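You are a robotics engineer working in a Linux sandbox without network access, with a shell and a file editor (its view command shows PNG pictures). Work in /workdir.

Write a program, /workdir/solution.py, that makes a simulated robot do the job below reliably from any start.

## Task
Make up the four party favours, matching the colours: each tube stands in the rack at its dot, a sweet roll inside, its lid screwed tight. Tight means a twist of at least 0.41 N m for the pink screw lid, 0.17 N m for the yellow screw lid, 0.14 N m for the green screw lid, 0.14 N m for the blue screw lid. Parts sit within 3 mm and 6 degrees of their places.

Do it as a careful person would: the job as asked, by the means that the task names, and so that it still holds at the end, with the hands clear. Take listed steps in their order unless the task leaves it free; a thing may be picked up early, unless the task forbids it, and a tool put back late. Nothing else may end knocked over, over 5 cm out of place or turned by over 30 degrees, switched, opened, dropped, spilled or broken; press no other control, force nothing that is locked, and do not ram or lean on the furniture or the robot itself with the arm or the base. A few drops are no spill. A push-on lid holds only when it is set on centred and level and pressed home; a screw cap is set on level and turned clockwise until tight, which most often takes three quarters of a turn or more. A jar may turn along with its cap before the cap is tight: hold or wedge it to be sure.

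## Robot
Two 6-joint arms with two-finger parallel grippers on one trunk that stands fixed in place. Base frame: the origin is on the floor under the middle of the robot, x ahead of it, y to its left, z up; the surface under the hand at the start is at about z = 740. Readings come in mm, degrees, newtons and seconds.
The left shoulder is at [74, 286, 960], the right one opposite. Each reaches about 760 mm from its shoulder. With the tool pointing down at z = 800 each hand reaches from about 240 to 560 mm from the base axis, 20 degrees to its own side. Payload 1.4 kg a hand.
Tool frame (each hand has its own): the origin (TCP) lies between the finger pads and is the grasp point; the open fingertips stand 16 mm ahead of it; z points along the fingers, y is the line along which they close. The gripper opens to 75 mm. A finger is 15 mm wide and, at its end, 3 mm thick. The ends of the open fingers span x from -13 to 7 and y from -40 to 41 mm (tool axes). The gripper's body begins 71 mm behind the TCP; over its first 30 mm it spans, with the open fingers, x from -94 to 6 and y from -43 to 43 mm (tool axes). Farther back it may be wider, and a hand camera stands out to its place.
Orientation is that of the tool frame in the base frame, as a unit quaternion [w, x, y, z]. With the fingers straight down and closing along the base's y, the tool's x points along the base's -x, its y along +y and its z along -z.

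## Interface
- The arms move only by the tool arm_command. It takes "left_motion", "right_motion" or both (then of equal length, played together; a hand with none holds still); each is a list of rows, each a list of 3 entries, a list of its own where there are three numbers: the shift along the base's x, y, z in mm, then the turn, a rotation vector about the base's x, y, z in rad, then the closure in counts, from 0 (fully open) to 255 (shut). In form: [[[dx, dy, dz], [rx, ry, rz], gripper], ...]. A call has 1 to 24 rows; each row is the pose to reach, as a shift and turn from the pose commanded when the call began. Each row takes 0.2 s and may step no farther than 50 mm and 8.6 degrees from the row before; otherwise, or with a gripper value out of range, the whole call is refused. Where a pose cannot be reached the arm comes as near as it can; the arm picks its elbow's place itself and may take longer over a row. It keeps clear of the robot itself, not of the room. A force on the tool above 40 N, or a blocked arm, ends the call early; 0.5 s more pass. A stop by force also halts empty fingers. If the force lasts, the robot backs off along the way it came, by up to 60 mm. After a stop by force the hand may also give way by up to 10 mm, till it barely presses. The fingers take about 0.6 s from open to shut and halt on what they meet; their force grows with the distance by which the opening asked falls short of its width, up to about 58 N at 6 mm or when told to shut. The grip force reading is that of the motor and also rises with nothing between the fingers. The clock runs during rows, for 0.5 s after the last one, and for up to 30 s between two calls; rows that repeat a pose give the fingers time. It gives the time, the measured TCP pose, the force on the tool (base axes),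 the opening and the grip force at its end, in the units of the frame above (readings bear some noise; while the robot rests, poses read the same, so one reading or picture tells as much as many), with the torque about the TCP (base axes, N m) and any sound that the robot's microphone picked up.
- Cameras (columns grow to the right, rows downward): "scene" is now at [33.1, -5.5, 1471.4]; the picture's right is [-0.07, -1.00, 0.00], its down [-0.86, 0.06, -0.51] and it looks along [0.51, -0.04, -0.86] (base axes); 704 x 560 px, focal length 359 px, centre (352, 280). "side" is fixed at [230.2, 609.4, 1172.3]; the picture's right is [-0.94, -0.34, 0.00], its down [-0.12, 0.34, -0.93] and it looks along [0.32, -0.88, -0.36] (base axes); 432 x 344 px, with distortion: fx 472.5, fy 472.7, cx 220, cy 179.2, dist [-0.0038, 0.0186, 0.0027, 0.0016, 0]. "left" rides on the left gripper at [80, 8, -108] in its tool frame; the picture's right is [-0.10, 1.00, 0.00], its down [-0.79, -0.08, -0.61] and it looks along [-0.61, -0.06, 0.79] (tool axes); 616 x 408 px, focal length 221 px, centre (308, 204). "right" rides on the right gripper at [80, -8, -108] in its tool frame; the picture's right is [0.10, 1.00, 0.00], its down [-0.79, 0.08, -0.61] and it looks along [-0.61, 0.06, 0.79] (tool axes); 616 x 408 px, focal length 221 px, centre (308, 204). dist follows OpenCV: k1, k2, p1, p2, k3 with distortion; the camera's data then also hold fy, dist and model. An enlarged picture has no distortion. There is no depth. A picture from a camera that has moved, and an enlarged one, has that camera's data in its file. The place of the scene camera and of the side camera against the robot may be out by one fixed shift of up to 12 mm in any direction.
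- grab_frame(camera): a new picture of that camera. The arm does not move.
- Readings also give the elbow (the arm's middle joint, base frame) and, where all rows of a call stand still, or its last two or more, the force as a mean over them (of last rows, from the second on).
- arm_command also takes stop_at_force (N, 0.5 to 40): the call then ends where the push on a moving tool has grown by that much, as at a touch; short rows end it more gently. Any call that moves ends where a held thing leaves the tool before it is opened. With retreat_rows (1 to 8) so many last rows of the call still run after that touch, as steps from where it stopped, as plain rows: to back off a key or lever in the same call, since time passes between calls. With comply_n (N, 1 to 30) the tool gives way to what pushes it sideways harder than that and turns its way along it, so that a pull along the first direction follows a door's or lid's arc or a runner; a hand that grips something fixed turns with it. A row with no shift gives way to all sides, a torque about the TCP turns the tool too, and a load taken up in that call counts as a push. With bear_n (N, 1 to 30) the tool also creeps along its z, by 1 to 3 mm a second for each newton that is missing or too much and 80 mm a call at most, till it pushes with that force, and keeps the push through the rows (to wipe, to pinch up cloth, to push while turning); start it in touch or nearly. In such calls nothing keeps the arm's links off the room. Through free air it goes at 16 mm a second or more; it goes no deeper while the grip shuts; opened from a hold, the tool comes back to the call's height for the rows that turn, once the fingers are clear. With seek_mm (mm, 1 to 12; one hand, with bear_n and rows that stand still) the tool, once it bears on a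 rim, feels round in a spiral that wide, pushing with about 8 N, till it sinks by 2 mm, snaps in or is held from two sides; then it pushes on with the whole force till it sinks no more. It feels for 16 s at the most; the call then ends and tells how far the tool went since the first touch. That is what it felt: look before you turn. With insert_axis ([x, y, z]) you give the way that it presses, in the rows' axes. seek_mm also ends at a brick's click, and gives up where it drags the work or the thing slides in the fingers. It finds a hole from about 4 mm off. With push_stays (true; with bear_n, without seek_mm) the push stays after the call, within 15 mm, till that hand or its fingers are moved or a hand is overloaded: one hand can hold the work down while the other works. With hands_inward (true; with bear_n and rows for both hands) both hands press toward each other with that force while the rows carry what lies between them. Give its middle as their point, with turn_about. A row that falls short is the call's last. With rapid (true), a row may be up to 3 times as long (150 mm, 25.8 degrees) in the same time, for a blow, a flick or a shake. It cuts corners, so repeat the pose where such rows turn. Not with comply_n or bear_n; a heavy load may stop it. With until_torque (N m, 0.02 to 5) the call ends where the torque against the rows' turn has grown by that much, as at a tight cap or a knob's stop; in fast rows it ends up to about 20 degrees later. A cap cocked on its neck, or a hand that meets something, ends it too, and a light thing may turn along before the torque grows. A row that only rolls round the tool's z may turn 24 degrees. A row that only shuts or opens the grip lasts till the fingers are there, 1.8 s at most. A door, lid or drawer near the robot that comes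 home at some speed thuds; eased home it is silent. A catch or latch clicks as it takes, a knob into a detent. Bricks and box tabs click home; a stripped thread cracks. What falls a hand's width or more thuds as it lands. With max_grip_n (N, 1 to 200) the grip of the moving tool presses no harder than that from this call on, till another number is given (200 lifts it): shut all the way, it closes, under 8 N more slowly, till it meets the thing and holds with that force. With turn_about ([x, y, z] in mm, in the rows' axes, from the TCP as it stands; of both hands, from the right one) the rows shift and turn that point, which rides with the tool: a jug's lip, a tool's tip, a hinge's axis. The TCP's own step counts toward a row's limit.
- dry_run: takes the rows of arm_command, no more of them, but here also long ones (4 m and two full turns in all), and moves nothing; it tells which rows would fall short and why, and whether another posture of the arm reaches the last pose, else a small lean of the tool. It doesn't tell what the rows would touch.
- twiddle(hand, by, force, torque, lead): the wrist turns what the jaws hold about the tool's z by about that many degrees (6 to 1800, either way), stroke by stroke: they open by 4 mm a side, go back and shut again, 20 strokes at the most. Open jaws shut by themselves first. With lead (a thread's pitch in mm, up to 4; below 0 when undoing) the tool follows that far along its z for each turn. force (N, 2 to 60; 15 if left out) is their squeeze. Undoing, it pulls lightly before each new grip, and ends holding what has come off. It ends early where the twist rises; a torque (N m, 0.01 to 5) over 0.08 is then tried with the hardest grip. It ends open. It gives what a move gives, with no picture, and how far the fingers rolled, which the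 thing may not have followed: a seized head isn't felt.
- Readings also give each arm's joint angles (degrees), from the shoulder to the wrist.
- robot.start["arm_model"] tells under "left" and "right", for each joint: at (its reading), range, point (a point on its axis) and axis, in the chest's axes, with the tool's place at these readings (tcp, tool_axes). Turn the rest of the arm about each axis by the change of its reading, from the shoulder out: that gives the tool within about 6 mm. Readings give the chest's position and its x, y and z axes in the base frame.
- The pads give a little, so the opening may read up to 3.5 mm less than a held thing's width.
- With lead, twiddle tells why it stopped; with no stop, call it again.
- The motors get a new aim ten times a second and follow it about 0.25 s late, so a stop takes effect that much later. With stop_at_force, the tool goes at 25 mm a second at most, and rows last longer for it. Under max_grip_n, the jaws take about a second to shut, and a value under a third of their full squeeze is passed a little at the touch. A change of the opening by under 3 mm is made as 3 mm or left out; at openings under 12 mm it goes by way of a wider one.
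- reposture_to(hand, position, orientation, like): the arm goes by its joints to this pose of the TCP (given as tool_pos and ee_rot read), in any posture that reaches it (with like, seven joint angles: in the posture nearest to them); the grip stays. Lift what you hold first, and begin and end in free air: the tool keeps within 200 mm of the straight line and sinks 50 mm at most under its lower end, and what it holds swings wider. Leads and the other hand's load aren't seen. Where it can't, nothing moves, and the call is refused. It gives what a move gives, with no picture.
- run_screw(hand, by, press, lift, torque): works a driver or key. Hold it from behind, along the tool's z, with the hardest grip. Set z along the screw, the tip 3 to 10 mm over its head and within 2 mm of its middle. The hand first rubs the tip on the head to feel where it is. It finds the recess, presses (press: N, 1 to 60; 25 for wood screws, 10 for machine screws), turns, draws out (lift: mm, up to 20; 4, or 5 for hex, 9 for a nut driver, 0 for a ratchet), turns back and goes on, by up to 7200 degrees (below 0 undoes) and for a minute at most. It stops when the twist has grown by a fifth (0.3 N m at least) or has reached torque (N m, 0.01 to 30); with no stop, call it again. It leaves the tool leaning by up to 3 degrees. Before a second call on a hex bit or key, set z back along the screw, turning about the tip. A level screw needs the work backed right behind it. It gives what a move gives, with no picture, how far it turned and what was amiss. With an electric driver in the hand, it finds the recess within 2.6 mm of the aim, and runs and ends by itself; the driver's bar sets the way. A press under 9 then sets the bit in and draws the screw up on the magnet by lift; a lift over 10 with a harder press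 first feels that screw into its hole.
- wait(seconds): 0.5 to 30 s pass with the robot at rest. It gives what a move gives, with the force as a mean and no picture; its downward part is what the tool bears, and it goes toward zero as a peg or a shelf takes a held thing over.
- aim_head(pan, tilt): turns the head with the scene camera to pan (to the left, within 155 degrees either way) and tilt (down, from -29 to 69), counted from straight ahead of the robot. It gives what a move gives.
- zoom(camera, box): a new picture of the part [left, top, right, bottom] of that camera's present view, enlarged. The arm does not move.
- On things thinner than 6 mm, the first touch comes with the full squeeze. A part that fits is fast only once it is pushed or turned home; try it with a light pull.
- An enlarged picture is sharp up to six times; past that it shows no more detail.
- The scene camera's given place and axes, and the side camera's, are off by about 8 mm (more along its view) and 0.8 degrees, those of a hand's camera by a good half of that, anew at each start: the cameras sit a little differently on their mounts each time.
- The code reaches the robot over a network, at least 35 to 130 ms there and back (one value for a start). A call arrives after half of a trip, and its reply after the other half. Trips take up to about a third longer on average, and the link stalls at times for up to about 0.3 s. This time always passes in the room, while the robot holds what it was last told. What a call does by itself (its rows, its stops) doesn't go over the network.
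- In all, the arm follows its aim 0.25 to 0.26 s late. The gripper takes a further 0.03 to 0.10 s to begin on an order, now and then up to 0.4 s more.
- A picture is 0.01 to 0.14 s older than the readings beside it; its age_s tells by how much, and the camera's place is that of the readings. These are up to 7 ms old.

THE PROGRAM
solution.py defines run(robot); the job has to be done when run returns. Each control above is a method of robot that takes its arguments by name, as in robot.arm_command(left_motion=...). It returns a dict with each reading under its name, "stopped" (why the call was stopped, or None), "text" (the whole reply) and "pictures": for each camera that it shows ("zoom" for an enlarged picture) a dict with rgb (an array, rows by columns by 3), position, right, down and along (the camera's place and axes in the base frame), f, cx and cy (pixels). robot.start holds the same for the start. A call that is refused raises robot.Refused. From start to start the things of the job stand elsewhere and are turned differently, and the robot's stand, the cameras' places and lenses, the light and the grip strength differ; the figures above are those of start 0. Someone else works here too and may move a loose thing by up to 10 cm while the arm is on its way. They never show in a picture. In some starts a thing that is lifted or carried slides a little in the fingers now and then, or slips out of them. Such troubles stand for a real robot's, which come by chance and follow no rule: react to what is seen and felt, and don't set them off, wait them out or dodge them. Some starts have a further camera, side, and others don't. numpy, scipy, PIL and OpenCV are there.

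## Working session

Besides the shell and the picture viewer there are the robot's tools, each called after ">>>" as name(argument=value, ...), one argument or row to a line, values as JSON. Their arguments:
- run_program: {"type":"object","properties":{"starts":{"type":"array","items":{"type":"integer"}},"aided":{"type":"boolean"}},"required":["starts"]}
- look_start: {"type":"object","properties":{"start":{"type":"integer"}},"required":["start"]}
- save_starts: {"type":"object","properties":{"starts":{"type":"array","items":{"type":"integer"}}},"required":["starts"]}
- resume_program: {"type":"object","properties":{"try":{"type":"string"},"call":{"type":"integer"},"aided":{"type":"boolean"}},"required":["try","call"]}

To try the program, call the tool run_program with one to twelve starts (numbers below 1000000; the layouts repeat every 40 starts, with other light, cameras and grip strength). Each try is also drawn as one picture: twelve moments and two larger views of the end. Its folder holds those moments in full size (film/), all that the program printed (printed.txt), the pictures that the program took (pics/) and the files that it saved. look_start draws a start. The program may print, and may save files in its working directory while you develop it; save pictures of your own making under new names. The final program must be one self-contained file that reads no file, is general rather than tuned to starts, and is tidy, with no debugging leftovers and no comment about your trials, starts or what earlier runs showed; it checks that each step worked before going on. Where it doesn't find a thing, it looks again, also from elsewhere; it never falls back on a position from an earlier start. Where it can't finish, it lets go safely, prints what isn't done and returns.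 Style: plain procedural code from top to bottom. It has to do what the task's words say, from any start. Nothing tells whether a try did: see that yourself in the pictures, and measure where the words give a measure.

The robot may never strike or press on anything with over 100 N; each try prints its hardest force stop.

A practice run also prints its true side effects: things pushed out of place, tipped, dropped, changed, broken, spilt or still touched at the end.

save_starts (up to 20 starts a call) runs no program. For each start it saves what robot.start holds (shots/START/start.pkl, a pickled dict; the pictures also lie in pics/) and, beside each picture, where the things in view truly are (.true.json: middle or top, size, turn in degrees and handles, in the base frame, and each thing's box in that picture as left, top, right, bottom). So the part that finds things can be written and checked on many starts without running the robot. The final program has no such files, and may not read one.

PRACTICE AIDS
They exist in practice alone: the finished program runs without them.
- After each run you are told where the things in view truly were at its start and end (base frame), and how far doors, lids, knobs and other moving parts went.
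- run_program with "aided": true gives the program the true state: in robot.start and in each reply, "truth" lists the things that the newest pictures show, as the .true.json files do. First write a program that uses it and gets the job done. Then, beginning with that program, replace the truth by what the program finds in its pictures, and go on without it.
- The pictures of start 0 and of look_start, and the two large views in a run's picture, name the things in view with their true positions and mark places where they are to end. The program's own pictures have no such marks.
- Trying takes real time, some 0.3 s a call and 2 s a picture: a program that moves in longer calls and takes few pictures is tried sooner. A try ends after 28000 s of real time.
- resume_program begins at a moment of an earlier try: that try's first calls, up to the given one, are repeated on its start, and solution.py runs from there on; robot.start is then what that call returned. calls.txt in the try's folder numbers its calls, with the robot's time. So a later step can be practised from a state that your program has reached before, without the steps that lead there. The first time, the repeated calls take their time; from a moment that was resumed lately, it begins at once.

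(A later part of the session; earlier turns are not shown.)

```bash
cd /workdir; cat src/p5_motion.py src/dbg.py
```

```text
# ---------------------------------------------------------------- moving and looking

NOW = {}
HANDS = {}
SIGHTINGS = []


def tool(hand):
    w, x, y, z = NOW[hand + '_ee_rot']
    return np.array(NOW[hand + '_tool_pos'], float), Rotation.from_quat([x, y, z, w]).as_matrix()


def gap(hand):
    return NOW[hand + '_finger_gap']


def require(condition, trouble):
    """Break off the present step unless the condition holds."""
    if not condition:
        raise RuntimeError(trouble)


def play(robot, hand, poses, **options):
    """Send poses as rows. They count from the pose read, which takes out the sag of the arm."""
    p0, R0 = tool(hand)
    rows = [[(p - p0).tolist(), Rotation.from_matrix(R @ R0.T).as_rotvec().tolist(), HANDS[hand]['closure']] for p, R in poses]
    NOW.update(robot.arm_command(**{hand + '_motion': rows}, **options))
    for holder, state in HANDS.items():
        if state['load'] and gap(holder) < state['width'] - 6:
            state['load'] = None
            require(False, 'it slipped out of the fingers')
    return NOW['stopped']


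def try_move(robot, hand, p, R, step=45, **options):
    """Go to a pose, easing in and out; returns why the arm stopped short, if it did."""
    for _ in range(6):
        start = tool(hand)
        poses = sweep(hand, start, (p, R), np.linspace(0, 1, 9))
        length = sum(max(np.linalg.norm(b[0] - a[0]) / step, np.degrees(Rotation.from_matrix(b[1] @ a[1].T).magnitude()) / 7.5)
                     for a, b in zip(poses, poses[1:]))
        count = int(length * math.pi / 2) + 1
        shares = 0.5 - 0.5 * np.cos(np.linspace(0, math.pi, min(count, 22) + 1)[1:])
        poses = sweep(hand, start, (p, R), shares * min(1.0, 22 / count))
        stopped = play(robot, hand, poses + poses[-1:], **options)
        if stopped or count <= 22:
            return stopped
    return None


def move(robot, hand, p, R, within=None, **options):
    """Go to a pose, and correct what the arm's friction leaves till it is within so many mm."""
    for _ in range(3 if within else 1):
        stopped = try_move(robot, hand, p, R, **options)
        require(not stopped, f'the {hand} hand was stopped: {stopped}')
        if within and np.linalg.norm(tool(hand)[0] - p) < within:
            break
    require(not within or np.linalg.norm(tool(hand)[0] - p) < within + 5, f'the {hand} hand fell short')


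def edge_to(robot, hand, p, R):
    """Go to a pose nearby, always arriving from the same side so as to take up the play in the gears."""
    aside = 5 * unit(np.cross(UP, p - shoulder(hand))) + 3 * UP
    if np.linalg.norm(tool(hand)[0] - p) > 12 or not np.allclose(R, tool(hand)[1], atol=0.05):
        move(robot, hand, p + aside, R, step=12)
    stopped = play(robot, hand, [(p + share * aside, R) for share in (1, 1, 0.66, 0.33, 0, 0)])
    require(not stopped, f'the {hand} hand was stopped: {stopped}')


def shift_by(robot, hand, offset, **options):
    p, R = tool(hand)
    move(robot, hand, p + offset, R, **options)


def set_gap(robot, hand, width):
    HANDS[hand].update(closure=int(round(255 * (1 - min(width, 75) / 75))), load=None)
    play(robot, hand, [tool(hand)] * 2)


def squeeze(robot, hand, thing, force, width):
    """Shut the fingers on a thing, check its width and note how it lies in the hand."""
    HANDS[hand].update(closure=255, width=width)
    play(robot, hand, [tool(hand)] * 3, max_grip_n=force)
    require(abs(gap(hand) + 1 - width) < 4, 'the grip has the wrong width')
    take(hand, thing)


def take(hand, thing):
    p, R = tool(hand)
    HANDS[hand]['load'] = {**thing, 'foot': R.T @ (thing['foot'] - p), 'frame': R.T @ thing['frame']}


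def held(hand):
    """The hand's load where it is now."""
    p, R = tool(hand)
    load = HANDS[hand]['load']
    return {**load, 'foot': p + R @ load['foot'], 'frame': R @ load['frame']}


def pose_to_stand(hand, foot, axis, R):
    """The tool pose, with axes near R, at which the hand's load stands at foot along axis."""
    load = HANDS[hand]['load']
    R = onto(R @ load['frame'][:, 2], axis) @ R
    return foot - R @ load['foot'], R


def travel(robot, world, hand, p, R, *ignored):
    """Go to a pose over whatever stands in the way."""
    load = HANDS[hand]['load']
    points = np.vstack([hand_points(gap(hand))] + ([body_points(load)] if load else []))
    for waypoint in plan_path(world, hand, tool(hand), (p, R), points, HANDS[hand]['shift'], *ignored):
        if np.linalg.norm(waypoint[0] - tool(hand)[0]) > 4 or not np.allclose(waypoint[1], tool(hand)[1], atol=0.03):
            move(robot, hand, *waypoint, step=28 if load else 45)


def park(robot, world, hand):
    """Take a hand out of the scene camera's view."""
    p, R = np.array([250.0, 430.0 * SIDE[hand], 1020.0]), attitude(0, 0)
    if np.linalg.norm(tool(hand)[0] - p) > 30:
        if world:
            travel(robot, world, hand, p, R)
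        else:
            move(robot, hand, p, R)


def zoom(robot, camera, box):
    picture = robot.zoom(camera=camera, box=[float(side) for side in box])['pictures']['zoom']
    return {key: picture[key] if key == 'rgb' else np.array(picture[key], float)
            for key in ('rgb', 'position', 'right', 'down', 'along', 'f', 'cx', 'cy')}


def look(robot, hand, points, margin):
    """A picture from a hand's camera, enlarged to show the points with a margin in mm."""
    lens = robot.start['pictures'][hand]
    place = mounted(hand, *tool(hand), HANDS[hand]['mount'])
    view = {**lens, **place}
    size = np.array(lens['rgb'].shape[1::-1], float)
    pixels = np.clip(project(view, points), 0, size)
    extent = np.ptp(pixels, axis=0) + 2 * margin * pixels_per_mm(view, np.mean(points, 0))
    half = size / 2 * np.clip((extent / size).max(), 1 / 6, 1)
    centre = np.clip((pixels.min(0) + pixels.max(0)) / 2, half, size - half)
    return develop({**zoom(robot, hand, [*(centre - half), *(centre + half)]), **place})


def locate(cam, thing, within):
    """The thing as a hand's camera shows it, near where it is expected."""
    lean = {'lid': 0.1, 'rack': 4.0 if within > 20 else 1.0}.get(thing['kind'], 4.0)
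    seen, match = spot(cam, thing, within)
    seen, quality = fit(cam, seen, lean)
    if quality < 0.6 or np.linalg.norm(middle(seen) - middle(thing)) > 6:
        again, match = spot(cam, seen, 8)
        seen, quality = max((seen, quality), fit(cam, again, lean), key=lambda result: result[1])
    require(match > 0.25 and quality > 0.35, f"the {thing['colour']} {thing['kind']} isn't where it was")
    return seen


def see(robot, hand, thing, within):
    return locate(look(robot, hand, body_points(thing), within + 6), thing, within)


def calibrate(robot, hand):
    """Measure how the hand's camera sits, against its own fingers over the pale table."""
    side, results = SIDE[hand], []
    set_gap(robot, hand, 75)
    for y, yaw, tilt in ((230, -50, 0), (200, -20, 0), (230, -30, 45)):
        move(robot, hand, np.array([270.0, y * side, 980.0]), attitude(yaw * side, tilt))
        results.append(fit_mount(hand, develop(zoom(robot, hand, [178, 110, 438, 282])), gap(hand)))
        if results[-1][1] > 0.65:
            break
    HANDS[hand]['mount'] = max(results, key=lambda result: result[1])[0]


def scene_picture(robot, columns):
    """The table as one large picture, joined from enlarged parts of the scene camera's view."""
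    lens = NOW['scene']
    corners = [[x, y, z] for x, z in ((AREA[0, 0] + 20, TABLE), (AREA[1, 0] - 20, TABLE + 90)) for y in AREA[:, 1] * 0.92]
    size = np.array(lens['rgb'].shape[1::-1], float)
    pixels = np.clip(project(lens, corners), 0, size)
    low, extent = pixels.min(0), np.ptp(pixels, axis=0)
    rows = columns - 1
    tile = size * max(extent[0] / columns / size[0], extent[1] / rows / size[1]) * (1.02 if rows > 1 else 1)
    cam = None
    for y, x in itertools.product(np.linspace(0, extent[1] - tile[1], rows), np.linspace(0, extent[0] - tile[0], columns)):
        corner = np.clip(low + [x, y], 0, size - tile)
        part = zoom(robot, 'scene', [*corner, *(corner + tile)])
        cam = cam or {**part, 'rgb': np.zeros((*(extent * size / tile)[::-1].astype(int), 3), np.uint8)}
        warp = np.array([[1, 0, cam['cx'] - part['cx']], [0, 1, cam['cy'] - part['cy']]])
        cv2.warpAffine(part['rgb'], warp, cam['rgb'].shape[1::-1], cam['rgb'], borderMode=cv2.BORDER_TRANSPARENT)
    return develop({**cam, 'position': cam['position'] + NOW['drift']})


def view_from_hand(robot, world, hand, y):
    """A picture of the table from a raised hand, in the scene camera's reckoning."""
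    p = np.array([260.0, y, 1000.0])
    move(robot, hand, p, attitude(0, 0))
    cam = look(robot, hand, [p + [200, 0, -250]], 1000)
    park(robot, world, hand)
    return {**cam, 'position': cam['position'] - HANDS[hand]['shift']}


def survey(robot, old):
    """Map the table with the hands out of the way; what isn't found is sought closer up, then from the hands."""
    for hand in SIDE:
        park(robot, old, hand)
    NOW['drift'] = np.median([offset for _, offset in SIGHTINGS] or [np.zeros(3)], 0) * [1, 1, 0]
    for hand in SIDE:
        HANDS[hand]['shift'] = np.median([offset for by, offset in SIGHTINGS if by == hand] or [NOW['drift']], 0) - NOW['drift']
    rack, parts, scene = old and old['rack'], {}, None
    for columns, hand in ((2, None), (3, None), (0, 'right'), (0, 'left')):
        cam = view_from_hand(robot, old, hand, 150.0 * SIDE[hand]) if hand else scene_picture(robot, columns)
        scene = scene or cam
        if not (rack and hand):
            rack = find_rack(cam, rack)
        for colour in COLOURS:
            if rack and not parts.get(colour):
                parts[colour] = find_parts(cam, colour, rack)
        if rack and all(parts.values()):
            break
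    require(rack, "the rack isn't to be seen")
    things = [rack] + [thing for found in parts.values() for thing in found.values()]
    foreign, room = map_table(scene, things)
    return {'rack': rack, 'parts': parts, 'things': things, 'foreign': foreign, 'room': room}


# ================= development logging (not part of the final program)
import pickle as _pickle, time as _time, traceback as _tb
np.set_printoptions(precision=1, suppress=True, linewidth=250)
_D = {'n': 0, 'truth': {}, 'calls': 0, 'log': []}
_G = globals()
_NAMES = {'lid': 'screw lid', 'roll': 'sweet roll', 'tube': 'banded tube'}
def _wrap(name):
    def deco(f):
        orig = _G[name]
        _G[name] = lambda *a, **k: f(orig, *a, **k)
    return deco
class _Robot:
    def __init__(self, r): self._r = r; self.start = r.start; self.Refused = r.Refused
    def __getattr__(self, name):
        f = getattr(self._r, name)
        def g(**k):
            _D['calls'] += 1
            r = f(**k)
            for t in r.get('truth', []): _D['truth'][t['name']] = {**t, 'call': _D['calls']}
            return r
        return g
def _tell(colour):
    T = _D['truth']
    if T and colour in COLOURS:
        return ' | '.join('%s %s y%s t%s' % (k, [int(v) for v in T[colour + ' ' + n]['centre']], int(T[colour + ' ' + n]['yaw']), T[colour + ' ' + n]['tilt']) for k, n in _NAMES.items() if colour + ' ' + n in T and T[colour + ' ' + n]['call'] == _D['calls'])
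    return ''
@_wrap('play')
def _(orig, robot, hand, poses, **o):
    try:
        return orig(robot, hand, poses, **o)
    finally:
        p, R = tool(hand)
        print('  #%d %.1f %s n%d' % (_D['calls'], NOW['clock'], hand[0], len(poses)), p, 'err', p - poses[-1][0], '%.1f' % np.degrees(Rotation.from_matrix(R @ poses[-1][1].T).magnitude()), 'j6 %d' % NOW[hand + '_joint angles'][6], 'F', np.array(NOW[hand + '_wrist_force']), 'Tz', NOW[hand + '_wrist_torque'][2], NOW[OTHER[hand] + '_wrist_torque'][2], 'gap', gap(hand), NOW[hand + '_grasp_force'], o or '', NOW['stopped'] or '', *[l for l in NOW['text'].split('\n') if 'reach' in l or 'sound' in l or 'heard' in l or 'itself' in l])
@_wrap('spot')
def _(orig, *a, **k):
    r = orig(*a, **k); _D['match'] = r[1]; return r
@_wrap('fit')
def _(orig, cam, thing, lean=4.0, level=False):
    r = orig(cam, thing, lean, level)
    if not level:
        s = r[0]
        print('    fit #%d %s %s m%.2f q%.2f' % (_D['calls'], s['colour'], s['kind'], _D.get('match', 0), r[1]), s['foot'], 'moved', middle(s) - middle(thing), 'lean', np.degrees(s['frame'][:2, 2]), 'lid %.1f' % s['lid'] if s['kind'] == 'capped' else '', _tell(s['colour']))
        _D['log'].append((_D['calls'], {k: cam[k] for k in ('position', 'right', 'down', 'along', 'f', 'cx', 'cy')}, thing, s, r[1], dict(_D['truth'])))
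    return r
@_wrap('sight_both')
def _(orig, *a):
    r = orig(*a); print('    both:', (held(a[1])['foot'] - socket(r, held(a[1])['colour'])[0]) @ r['frame']); return r
@_wrap('survey')
def _(orig, *a):
    w = orig(*a)
    print('SURVEY #%d' % _D['calls'], 'drift', NOW['drift'], [HANDS[h]['shift'] for h in SIDE], 'rack', w['rack']['foot'][:2], *['%s:%s' % (c[0], ','.join('%s%s' % (k, t['foot'][:2].astype(int)) for k, t in w['parts'][c].items())) for c in COLOURS])
    for c in COLOURS:
        if _D['truth'] and len(w['parts'][c]) < 3: print('   true', c, ' | '.join('%s %s y%s t%s' % (k, [int(v) for v in t['centre']], int(t['yaw']), t['tilt']) for k, n in _NAMES.items() for t in [_D['truth'].get(c + ' ' + n)] if t))
    return w
@_wrap('choose_step')
def _(orig, *a):
    p = orig(*a)
    if p: print('STEP', p['colour'], p['hand'], 'room %.0f' % p['room'], *(['screw'] if 'screw' in p else [p['thing']['kind'], '->', p['target'] and p['target']['kind'], p['foot'], 'tilt %.0f' % angle_between(p['end'][:, 2], -UP)]))
    return p
for _name in ('approach', 'close_in', 'lift', 'let_go', 'lower_till_touch', 'bring_over', 'line_up', 'sink', 'screw_down', 'hold_from_side', 'tighten', 'release_side', 'put_down', 'stand_on_table'):
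    def _say(orig, *a, _name=_name, **k):
        print(' >', _name); return orig(*a, **k)
    _wrap(_name)(_say)
@_wrap('require')
def _(orig, c, t):
    if not c: print('TROUBLE #%d' % _D['calls'], t); _D.setdefault('troubles', []).append('#%d %s' % (_D['calls'], t))
    if len(_D.get('troubles', [])) > _D.get('most', 4): raise KeyboardInterrupt
    return orig(c, t)
_run = run
def run(robot):
    import sys, io, contextlib
    out = io.StringIO(); t0 = _time.time()
    try:
        with contextlib.redirect_stdout(out):
            try: _run(_Robot(robot))
            except KeyboardInterrupt: print('too many troubles')
            except Exception: print(_tb.format_exc())
    finally:
        open('log.txt', 'w').write(out.getvalue())
        _pickle.dump((_D['log'], HANDS), open('fits.pkl', 'wb'))
        print('troubles:', _D.get('troubles'), 'real %.0f s' % (_time.time() - t0)); print(*out.getvalue().strip().split('\n')[-1:])
```

```bash
cd /workdir; cat src/p6_job.py
```

```text
# ---------------------------------------------------------------- the steps of the job

def as_read(hand, thing):
    """A mapped thing where this hand should find it; its readings and the map differ by some mm."""
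    return {**thing, 'foot': thing['foot'] + HANDS[hand]['shift']}


def first_sight(hand, thing, seen):
    """Learn the difference between this hand and the map; if it has jumped, the thing has been moved."""
    shift = middle(seen) - middle(thing)
    jump = np.linalg.norm(shift - HANDS[hand]['shift'])
    SIGHTINGS.append((hand, shift + NOW['drift']))
    require(jump < 26, f"the {thing['colour']} {thing['kind']} isn't where the map has it")
    HANDS[hand]['shift'] = shift


def over(thing, R, clear):
    """The grasp pose, raised till the fingertips are so far above the thing."""
    p = grasp_point(thing, R)
    tips = p[2] + min((R @ [x, 0, 16])[2] for x in (-6, 8))
    return p + UP * (body_points(thing)[:, 2].max() + clear - tips), R


def approach(robot, world, hand, thing, R):
    """Bring the open hand just above a mapped thing; returns it as seen, and the tool's axes set true to it."""
    set_gap(robot, hand, opening(thing['kind']))
    travel(robot, world, hand, *over(as_read(hand, thing), R, 35))
    seen = see(robot, hand, as_read(hand, thing), 45)
    first_sight(hand, thing, seen)
    R = onto(thing['frame'][:, 2], seen['frame'][:, 2]) @ R
    move(robot, hand, *over(seen, R, 8))
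    return seen, R


def close_in(robot, hand, thing, R, force):
    """From just above a thing that must be lying still, come down round it and grip it."""
    seen = see(robot, hand, thing, 12)
    require(np.linalg.norm(middle(seen) - middle(thing)) < 9, f"the {thing['colour']} {thing['kind']} is moving")
    R = onto(thing['frame'][:, 2], seen['frame'][:, 2]) @ R
    if np.linalg.norm(over(seen, R, 8)[0] - tool(hand)[0]) > 4:
        move(robot, hand, *over(seen, R, 8))
    move(robot, hand, grasp_point(seen, R), R, 1.8, stop_at_force=20)
    HANDS[hand]['origin'] = None
    squeeze(robot, hand, seen, force, 2 * BULK[seen['kind']][0])
    return seen


def lift(robot, hand, mapped, height):
    """Raise the load and see how it hangs."""
    HANDS[hand]['origin'] = mapped
    shift_by(robot, hand, height * UP, step=15)
    take(hand, see(robot, hand, held(hand), 12))


def let_go(robot, hand):
    """Open the fingers and draw them up off the load."""
    thing = held(hand)
    set_gap(robot, hand, opening(thing['kind']) - 4)
    R = tool(hand)[1]
    shift_by(robot, hand, UP * (over(thing, R, 25)[0] - grasp_point(thing, R))[2], step=20)
    return thing


def lower_till_touch(robot, hand, depth):
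    """Go down till the load bears on something, at most so far."""
    p, R = tool(hand)
    for _ in range(4):
        if not try_move(robot, hand, p - depth * UP, R, 5, stop_at_force=6):
            return
        before = tool(hand)[0][2]
        try_move(robot, hand, tool(hand)[0] - 4 * UP, R, 2)
        if before - tool(hand)[0][2] < 2:
            try_move(robot, hand, tool(hand)[0] + 3 * UP, R, 2)
            return


def stand_on_table(robot, world, hand, foot, R, *ignored):
    """Carry the load to a free spot and leave it there."""
    travel(robot, world, hand, *pose_to_stand(hand, foot + HANDS[hand]['shift'] + 30 * UP, UP, R), *ignored)
    take(hand, see(robot, hand, held(hand), 10))
    move(robot, hand, *pose_to_stand(hand, foot + HANDS[hand]['shift'] + 18 * UP, UP, R))
    lower_till_touch(robot, hand, 40)
    let_go(robot, hand)


def socket(target, colour):
    """The middle of the opening that takes the load, and its axis."""
    if target['kind'] == 'rack':
        return hole(target, colour) + (RACK_TOP - HOLE_FLOOR) * target['frame'][:, 2], target['frame'][:, 2]
    return point_on(target, BULK['tube'][1]), target['frame'][:, 2]


def sight_both(robot, hand, target, within):
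    """Measure the load and its target in one picture; returns the target."""
    load = held(hand)
    mouth, axis = socket(target, load['colour'])
    around = mouth + np.array([[-40, -60, 0], [40, 60, 0]]) if target['kind'] == 'rack' else body_points(target)
    cam = look(robot, hand, np.vstack([body_points(load), around]), 200 if target['kind'] == 'rack' and within > 20 else within)
    if load['kind'] != 'roll' or (load['foot'] - mouth) @ axis > -15:
        take(hand, locate(cam, load, 12))
        cam = hide(cam, body_points(held(hand)))
    return locate(cam, target, within)


def offset_from(hand, target):
    """Where the load's foot is from the target's opening, in the target's axes."""
    return (held(hand)['foot'] - socket(target, HANDS[hand]['load']['colour'])[0]) @ target['frame']


def line_up(robot, hand, target, R, height, tolerance, nudge=0.0):
    """Bring the load's foot to a height over the target's opening till the camera shows it centred."""
    for attempt in range(7):
        mouth, axis = socket(target, HANDS[hand]['load']['colour'])
        aim = height * axis + nudge * unit(np.cross(R[:, 1], axis))
        edge_to(robot, hand, *pose_to_stand(hand, mouth + aim, axis, R))
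        before, target = target, sight_both(robot, hand, target, 10)
        require(np.linalg.norm(middle(target) - middle(before)) < 10, f"the {target['kind']} is moving")
        miss = offset_from(hand, target) - aim @ target['frame']
        if math.hypot(*miss[:2]) < tolerance + 0.15 * attempt and abs(miss[2]) < 3:
            return target
    require(False, f"the load won't line up with the {target['kind']}")


def bring_over(robot, world, plan):
    """Carry the load over its target, sight that and come nearer."""
    hand, target = plan['hand'], plan['target']
    mouth = socket(as_read(hand, target), plan['thing']['colour'])[0]
    travel(robot, world, hand, *pose_to_stand(hand, mouth + 30 * UP, UP, plan['end']), plan['thing'])
    seen = sight_both(robot, hand, as_read(hand, target), 30 if target['kind'] == 'rack' else 40)
    first_sight(hand, target, seen)
    if plan['thing']['kind'] == 'lid':
        take(hand, {**held(hand), 'frame': seen['frame']})
    return line_up(robot, hand, seen, plan['end'], 12, 4.0)


def sink(robot, hand, target, depth):
    """Lower the load's foot so far past the target's opening; returns the target and the depth seen."""
    shift_by(robot, hand, -(offset_from(hand, target)[2] + depth) * target['frame'][:, 2], step=4)
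    target = sight_both(robot, hand, target, 10)
    return target, -offset_from(hand, target)[2]


def engage(robot, hand, target, R):
    """Start the load on or in its target; where it catches on the rim, lift it and try beside that."""
    for nudge in (0, 0, 1.2, -1.2, 2.2, -2.2):
        target, depth = sink(robot, hand, line_up(robot, hand, target, R, 4.5, 0.7, nudge), 7)
        if depth > 3.5:
            return target
        shift_by(robot, hand, (depth + 8) * UP)
        target = sight_both(robot, hand, target, 10)
    require(False, f"the load catches on the {target['kind']}")


def put_roll_in(robot, hand, tube, R):
    """Lower the roll into the middle of the tube till the fingertips are just above the rim."""
    tube = line_up(robot, hand, tube, R, 5, 1.0)
    load = HANDS[hand]['load']
    tips = min((np.array([x, 0, 16]) - load['foot']) @ load['frame'][:, 2] for x in (-6, 8))
    tube = sink(robot, hand, tube, tips - 8)[0]
    for _ in range(4):
        miss = offset_from(hand, tube) + [0, 0, tips - 4]
        if math.hypot(*miss[:2]) < 1.0 and miss[2] < 2.5:
            break
        shift_by(robot, hand, -tube['frame'] @ miss)
        tube = sight_both(robot, hand, tube, 10)
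    require(offset_from(hand, tube)[2] < -30, "the roll won't go in")


def put_lid_on(robot, hand, tube, R):
    sink(robot, hand, engage(robot, hand, tube, R), BULK['tube'][1] - LID_REST)


def put_in_rack(robot, hand, rack, R):
    sink(robot, hand, engage(robot, hand, rack, R), RACK_TOP - HOLE_FLOOR)


def transfer(robot, world, plan):
    """Pick a thing up and put it where the plan says."""
    hand, thing = plan['hand'], plan['thing']
    close_in(robot, hand, *approach(robot, world, hand, thing, plan['start']), GRIP[thing['kind']][1])
    lift(robot, hand, thing, 22)
    if plan['target'] is None:
        stand_on_table(robot, world, hand, plan['foot'], plan['end'], thing)
    else:
        put = {'roll': put_roll_in, 'lid': put_lid_on, 'capped': put_in_rack}[thing['kind']]
        put(robot, hand, bring_over(robot, world, plan), plan['end'])
        let_go(robot, hand)


def screw_down(robot, world, hand, favour):
    """Run the lid down its thread while pressing the tube on the table; ends gripping the lid."""
    first, last = stroke_yaws(hand, favour['foot'])
    seen, R = approach(robot, world, hand, favour, attitude(first, 0))
    for stroke in range(7):
        seen = close_in(robot, hand, seen, R, GRIP['capped'][1])
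        if seen['lid'] < LID_SEAT + (0.6 if stroke < 3 else 2):
            return
        p, R = tool(hand)
        angles, press = np.linspace(0, first - last, 22), 6 + stroke
        stopped = play(robot, hand, [(p + press * R[:, 2], turn(R[:, 2], angle) @ R) for angle in angles]
                       + [(p + R[:, 2], turn(R[:, 2], angles[-1]) @ R)] * 2)
        require(not stopped, f'the lid would not turn: {stopped}')
        set_gap(robot, hand, opening('capped'))
        move(robot, hand, over(seen, R, 14)[0], tool(hand)[1])
        move(robot, hand, *over(seen, R, 8))
    require(False, "the lid won't go down its thread")


def twist_on(hand):
    """The twist between the two hands."""
    return (NOW[hand + '_wrist_torque'][2] - NOW[OTHER[hand] + '_wrist_torque'][2]) / 2


def hold_from_side(robot, hand, favour, R):
    """Grip the foot of a favour that hangs in the other hand."""
    set_gap(robot, hand, 62)
    p = point_on(favour, HOLD_HEIGHT)
    inner = p - 230 * unit(R[:, 2] * [1, 1, 0])
    move(robot, hand, np.array([inner[0], inner[1], 1000.0]), attitude(heading(R[:, 2]), 35))
    HANDS[hand]['beside'] = True
    move(robot, hand, p - 70 * R[:, 2], R)
    for back, within in ((32, 45), (2, 12)):
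        favour = see(robot, hand, favour, within)
        true = onto(UP, favour['frame'][:, 2]) @ R
        move(robot, hand, point_on(favour, HOLD_HEIGHT) - back * true[:, 2], true, 1.5, step=15)
    squeeze(robot, hand, favour, 200, 2 * BULK['tube'][0])


def tighten(robot, hand, colour, span):
    """Turn the lid against the other hand, stroke by stroke, till the twist shows that it is tight."""
    R_first, straining = tool(hand)[1], 0
    for _ in range(8):
        favour = held(hand)
        squeeze(robot, hand, favour, 200, 2 * BULK['lid'][0])
        p, R = tool(hand)
        for _ in range(60):
            turned = np.degrees(Rotation.from_matrix(tool(hand)[1] @ R.T).as_rotvec() @ R[:, 2])
            if turned > span - 6:
                break
            step = 3 if twist_on(hand) > 0.1 else 7
            play(robot, hand, [(p, turn(R[:, 2], turned + angle) @ R) for angle in (step / 2, step, step)])
            straining += twist_on(hand) > TIGHT[colour] + 0.05
            if twist_on(hand) > TIGHT[colour] + 0.19 or straining > 14:
                return
        set_gap(robot, hand, opening('capped') - 4)
        move(robot, hand, p, R_first)
        favour = see(robot, hand, favour, 10)
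        R = onto(-R_first[:, 2], favour['frame'][:, 2]) @ R_first
        move(robot, hand, grasp_point(favour, R), R, 1.5)
        take(hand, favour)
    require(False, "the lid won't get tight")


def release_side(robot, hand):
    """Open the hand that holds from the side and draw it back."""
    set_gap(robot, hand, 62)
    p, R = tool(hand)
    move(robot, hand, p - 70 * R[:, 2], R)
    HANDS[hand]['beside'] = False
    inner = p - 230 * unit(R[:, 2] * [1, 1, 0])
    move(robot, hand, np.array([inner[0], inner[1], 1000.0]), attitude(heading(R[:, 2]), 35))
    park(robot, None, hand)


def close_favour(robot, world, hand, favour, tight):
    """Screw a resting lid down, tighten it in the air and stand the favour back."""
    meeting = plan_meeting(world, hand, favour)
    require(meeting, 'there is no room for both hands')
    screw_down(robot, world, hand, favour)
    lift(robot, hand, favour, 32)
    first, last = meeting['yaws']
    travel(robot, world, hand, *pose_to_stand(hand, meeting['foot'] + HANDS[hand]['shift'], held(hand)['frame'][:, 2], attitude(first, 0)), favour)
    other = OTHER[hand]
    hold_from_side(robot, other, held(hand), meeting['side'])
    tighten(robot, hand, favour['colour'], first - last)
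    tight.add(favour['colour'])
    release_side(robot, other)
    stand_on_table(robot, world, hand, favour['foot'], tool(hand)[1], favour)


def put_down(robot, world, hand):
    """Stand a lifted load back, or on the nearest free spot that the hand can reach as it holds it."""
    origin, load = HANDS[hand]['origin'], held(hand)
    axis = HANDS[hand]['load']['frame'][:, 2]
    tilt = math.degrees(math.atan2(-axis[0], -axis[2]))
    shift_by(robot, hand, UP * np.clip(TABLE + 110 - load['foot'][2], 0, 35), step=15)
    for foot in [origin['foot'] * [1, 1, 0] + TABLE * UP] + free_spots(world, origin, load['foot']):
        _, room, R = best_grasp(world, hand, thing_at(load['kind'], load['colour'], foot), tilt, origin)
        if room > 2:
            return stand_on_table(robot, world, hand, foot, R, origin)
    lower_till_touch(robot, hand, 150)
    let_go(robot, hand)


def clear_hands(robot, world):
    """After a step has been broken off: put down what the hands hold and draw them clear."""
    for hand in SIDE:
        if HANDS[hand]['beside']:
            top = OTHER[hand]
            if HANDS[hand]['load'] and not HANDS[top]['load']:
                favour, HANDS[hand]['load'] = held(hand), None
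                squeeze(robot, top, favour, GRIP['capped'][1], 2 * BULK['lid'][0])
            release_side(robot, hand)
    for hand in SIDE:
        if HANDS[hand]['load'] and HANDS[hand]['origin']:
            put_down(robot, world, hand)
        elif tool(hand)[0][2] < 900 or HANDS[hand]['load']:
            if HANDS[hand]['closure'] == 255:
                set_gap(robot, hand, HANDS[hand]['width'] + 12)
            move(robot, hand, *raised(hand, tool(hand), tool(hand)[0][2] + 40), step=20)


# ---------------------------------------------------------------- choosing what to do

def next_step(world, colour, tight):
    """The next step for one colour, as a plan with its clearance."""
    parts, rack = world['parts'][colour], world['rack']
    if 'capped' in parts and colour not in tight:
        hand = screwing_hand(world, parts['capped'])
        return {'room': ROOMY if hand else -1.0, 'hand': hand, 'screw': parts['capped']}
    if 'capped' in parts:
        thing, foot, target = parts['capped'], hole(rack, colour), rack
    else:
        target = parts.get('tube') or parts['filled']
        if not screwing_hand(world, target):
            return plan_move_aside(world, target, np.array([380.0, 0, TABLE]), screwing_hand)
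        thing = parts.get('roll') or parts['lid']
        foot = point_on(target, 30 if 'roll' in parts else LID_REST)
    plan = plan_transfer(world, thing, foot, target)
    return plan


def choose_step(world, tight, setbacks):
    """The step that has room, for the favour that is furthest on and has given the least trouble."""
    open_colours = [colour for colour in COLOURS if world['parts'][colour] and 'racked' not in world['parts'][colour]]
    plans = []
    for colour in sorted(open_colours, key=lambda colour: (setbacks[colour] // 3, len(world['parts'][colour]))):
        if setbacks[colour] < 9:
            plans.append({**next_step(world, colour, tight), 'colour': colour})
            if plans[-1]['room'] >= ROOMY:
                return plans[-1]
    return max((plan for plan in plans if plan['room'] > 1), key=lambda plan: plan['room'], default=None)


def run(robot):
    NOW.update(robot.start)
    SIGHTINGS.clear()
    for hand in SIDE:
        HANDS[hand] = {'closure': 0, 'load': None, 'width': 0, 'origin': None, 'beside': False,
                       'mount': np.zeros(6), 'shift': np.zeros(3)}
    for hand in sorted(SIDE, key=lambda hand: abs(tool(hand)[0][1])):
        calibrate(robot, hand)
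        park(robot, None, hand)
    NOW.update(robot.aim_head(pan=0, tilt=60))
    NOW['scene'] = robot.grab_frame(camera='scene')['pictures']['scene']

    world, tight, setbacks = None, set(), dict.fromkeys(COLOURS, 0)
    for _ in range(90):
        plan = None
        try:
            clear_hands(robot, world)
            world = survey(robot, world)
            tight -= {colour for colour in COLOURS if len(world['parts'][colour]) > 1}
            plan = choose_step(world, tight, setbacks)
            if not plan:
                break
            if 'screw' in plan:
                close_favour(robot, world, plan['hand'], plan['screw'], tight)
            else:
                transfer(robot, world, plan)
        except (RuntimeError, robot.Refused) as trouble:
            print(f'{trouble}; looking again')
            if plan:
                setbacks[plan['colour']] += 1

    undone = [colour for colour in COLOURS if colour not in tight or 'racked' not in world['parts'][colour]]
    print('Not finished: ' + ', '.join(undone) if undone else 'All four favours are tight and stand in the rack.')
```

```bash
cd /workdir; cat dev/ed.py dev/lg.py dev/resume.py dev/tsim.py dev/sv.py dev/t8.py dev/show.py; ls runs
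```

```text
def sub(p, a, b, n=1):
    p = '/workdir/src/' + p
    s = open(p).read(); assert s.count(a) >= 1, a; open(p, 'w').write(s.replace(a, b) if n == 0 else s.replace(a, b, n))
def block(p, start, end, new):
    p = '/workdir/src/' + p
    s = open(p).read(); a = s.index(start); b = s.index(end, a + 1) if end else len(s)
    open(p, 'w').write(s[:a] + new + s[b:])
# lg.py run from to  : compact log between calls
import sys,glob,re
run=glob.glob('/workdir/runs/'+sys.argv[1]+'*')[0]; a,b=int(sys.argv[2]),int(sys.argv[3]); skip=sys.argv[4] if len(sys.argv)>4 else None
n=0; prev=None
for l in open(run+'/log.txt'):
    m=re.search(r'#(\d+)',l)
    if m: n=int(m.group(1))
    if a<=n<=b and not (skip and re.search(skip,l)):
        l=re.sub(r'\s+',' ',l.strip()).replace('[ ','[').replace(' ]',']').replace("'",'')
        print(l[:230])
# resume.py run probe.py : build solution.py = src + dbg + state + probe
import sys, pickle, glob, numpy as np
run=glob.glob('/workdir/runs/'+sys.argv[1]+'*')[0]
H=pickle.load(open(run+'/fits.pkl','rb'))[1]
src=''.join(open(f).read() for f in sorted(glob.glob('/workdir/src/p[1-9]_*.py')))
state='''

def _restore(robot):
    NOW.update(robot.start)
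    for hand, mount, shift in %r:
        HANDS[hand] = {'closure': 0, 'load': None, 'width': 0, 'origin': None, 'beside': False, 'mount': np.array(mount), 'shift': np.zeros(3)}
    NOW.update(robot.wait(seconds=0.5))
    robot.start['pictures'] = {h: robot.grab_frame(camera=h)['pictures'][h] for h in SIDE}
    NOW['scene'] = robot.grab_frame(camera='scene')['pictures']['scene']
''' % [(h, H[h]['mount'].round(3).tolist(), H[h]['shift'].round(1).tolist()) for h in H]
open('/workdir/solution.py','w').write(src+state+open(sys.argv[2]).read()+open('/workdir/src/dbg.py').read())
exec(open('/workdir/dev/tplan.py').read())
for f in ('p5_motion','p6_job'): exec(open(f'/workdir/src/{f}.py').read())
def tilt_of(R): return round(angle_between(R[:, 2], -UP))
for n in [int(a) for a in sys.argv[1:]] or range(40):
    try: w = world_of(n)
    except KeyError as e: print(n, 'missing', e); continue
    tight = set(); out = []; t0 = time.time()
    for _ in range(40):
        plan = choose_step(w, tight, dict.fromkeys(COLOURS, 0))
        if not plan: break
        c = plan['colour']; P = w['parts'][c]
        if 'screw' in plan:
            m = plan_meeting(w, plan['hand'], plan['screw']); tight.add(c)
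            out.append('S%s[%s]' % (plan['hand'][0], m and '%d,%d' % (m['foot'][2], m['yaws'][0] - m['yaws'][1])))
        else:
            t = plan['thing']; out.append('%s.%s%s%s%d/%d' % (c[0], t['kind'][0], '' if plan['target'] else '>', plan['hand'][0].upper(), tilt_of(plan['end']), min(plan['room'], 99)))
            if plan['target'] is None: P[t['kind']] = {**t, 'foot': plan['foot']}
            elif t['kind'] == 'roll': del P['roll']; P['filled'] = {**P.pop('tube'), 'kind': 'filled'}
            elif t['kind'] == 'lid': del P['lid']; P['capped'] = {**P.pop('filled'), 'kind': 'capped'}
            else: P['racked'] = {**P.pop('capped'), 'foot': plan['foot']}
        w['things'] = [w['rack']] + [t for p in w['parts'].values() for t in p.values()]
    print(n, 'OK' if all('racked' in p for p in w['parts'].values()) else 'STUCK', '%.0fs' % (time.time() - t0), *out)
# scene pictures of a run
from show import *
import json, time
np.set_printoptions(precision=1,suppress=True,linewidth=200)
def part(run,call):
    f=zoom_files(run)[call]; j=json.load(open(f[:-4]+'.json')); return f,j
def mosaic(run,calls):
    parts=[]
    for c in calls:
        f,j=part(run,c); parts.append({**{k:np.array(j[k],float) for k in ('position','right','down','along','f','cx','cy')},'rgb':picture(run,c)})
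    a=parts[0]; h,w=a['rgb'].shape[:2]
    W=int(max(a['cx']-p['cx'] for p in parts)+w); H=int(max(a['cy']-p['cy'] for p in parts)+h)
    rgb=np.zeros((H,W,3),np.uint8)
    for p in parts: cv2.warpAffine(p['rgb'],np.array([[1,0,a['cx']-p['cx']],[0,1,a['cy']-p['cy']]]),(W,H),rgb,borderMode=cv2.BORDER_TRANSPARENT)
    return S.develop({**a,'rgb':rgb})
def tell(P): return ' '.join('%s%s%s t%.2f'%(k,'' if S.upright(t) else '/%d'%S.heading(t['frame'][:,2]),S.point_on(t,S.BULK[t['kind']][1]/2)[:2].astype(int),t.get('trust',1)) for k,t in P.items())
if __name__=='__main__':
    run='/workdir/runs/018_start46'; print(part(run,208)[1])
from sv import *
run='/workdir/runs/018_start46'; rack=None
for calls,cols in (((11,12),S.COLOURS),((53,54),['pink']),((95,96),['pink']),((208,209),['pink']),((588,589),S.COLOURS)):
    cam=mosaic(run,calls); rack=S.find_rack(cam,rack)
    for c in cols:
        for fallen in (False,True):
            t0=time.time(); P=S.find_parts(cam,c,rack,S.STAGES,fallen); print(calls,c,tell(P),'%.1fs'%(time.time()-t0))
for n in range(41,46):
    run=f'/workdir/runs/018_start{n}'; z=sorted(zoom_files(run)); calls=[c for c in z if c>10][:2]
    if n==45: calls=[13,14]
    cam=mosaic(run,calls); rack=S.find_rack(cam,None); print(n,rack['foot'])
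    for c in S.COLOURS: print('  ',c,tell(S.find_parts(cam,c,rack,S.STAGES,True)))
# show.py run cols scale call...   -> dev/m.png with fitted edges
import sys, glob, pickle, re, cv2, numpy as np
sys.path.insert(0, '/workdir')
import importlib.util
def load_sol():
    src = ''.join(open(f).read() for f in sorted(glob.glob('/workdir/src/p[1-9]_*.py')))
    import types
    m = types.ModuleType('sol'); exec(compile(src, 'sol', 'exec'), m.__dict__); return m
S = load_sol()
def zoom_files(run):
    files = sorted(glob.glob(run + '/pics/*_zoom.png'), key=lambda f: int(f.split('/')[-1].split('_')[0]))
    calls = [int(l.split()[0].strip(':.')) for l in open(run + '/calls.txt') if re.search(r'\bzoom\b', l)]
    return dict(zip(calls, files))
def picture(run, call):
    return cv2.imread(zoom_files(run)[call])[:, :, ::-1].copy()
if __name__ == '__main__':
    run = glob.glob('/workdir/runs/' + sys.argv[1] + '*')[0]
    cols, sc = int(sys.argv[2]), float(sys.argv[3])
    log = pickle.load(open(run + '/fits.pkl', 'rb'))[0]
    ims = []
    for c in sys.argv[4:]:
        plain = c.endswith('p'); c = int(c.rstrip('p'))
        im = picture(run, c)[:, :, ::-1].copy()
        k = sc * 616 / im.shape[1]
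        im = cv2.resize(im, None, fx=k, fy=k, interpolation=cv2.INTER_AREA)
        last = {}
        for call, cam, exp, seen, q, truth in log:
            if call == c and not plain: last[seen['kind']] = (cam, seen, q)
        for cam, seen, q in last.values():
            for u in S.project(cam, S.thing_edges(cam['position'], seen, True)[0]):
                cv2.circle(im, tuple(int(v) for v in np.clip((u + .5) * k, -9999, 9999)), 1, (0, 0, 255), -1)
        cv2.putText(im, str(c), (5, 18), 0, 0.6, (0, 255, 255), 2)
        canvas = np.zeros((int(sc * 410), int(sc * 617), 3), np.uint8); h = min(canvas.shape[0], im.shape[0]); canvas[:h, :im.shape[1]] = im[:h]
        ims.append(canvas)
    while len(ims) % cols: ims.append(ims[0] * 0)
    cv2.imwrite('/workdir/dev/m.png', np.vstack([np.hstack(ims[i:i + cols]) for i in range(0, len(ims), cols)]))
002_start1
004_start0
005_start0
006_start0
007_start0
008_start0
009_start0
010_start0
011_start0
012_start10
012_start13
012_start18
012_start2
012_start24
012_start27
012_start35
012_start6
013_start0
014_start0
015_start0
015_start2
015_start6
016_start3
017_start3
017_start5
018_start41
018_start42
018_start43
018_start44
018_start45
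018_start46
019_start46
020_start46
```

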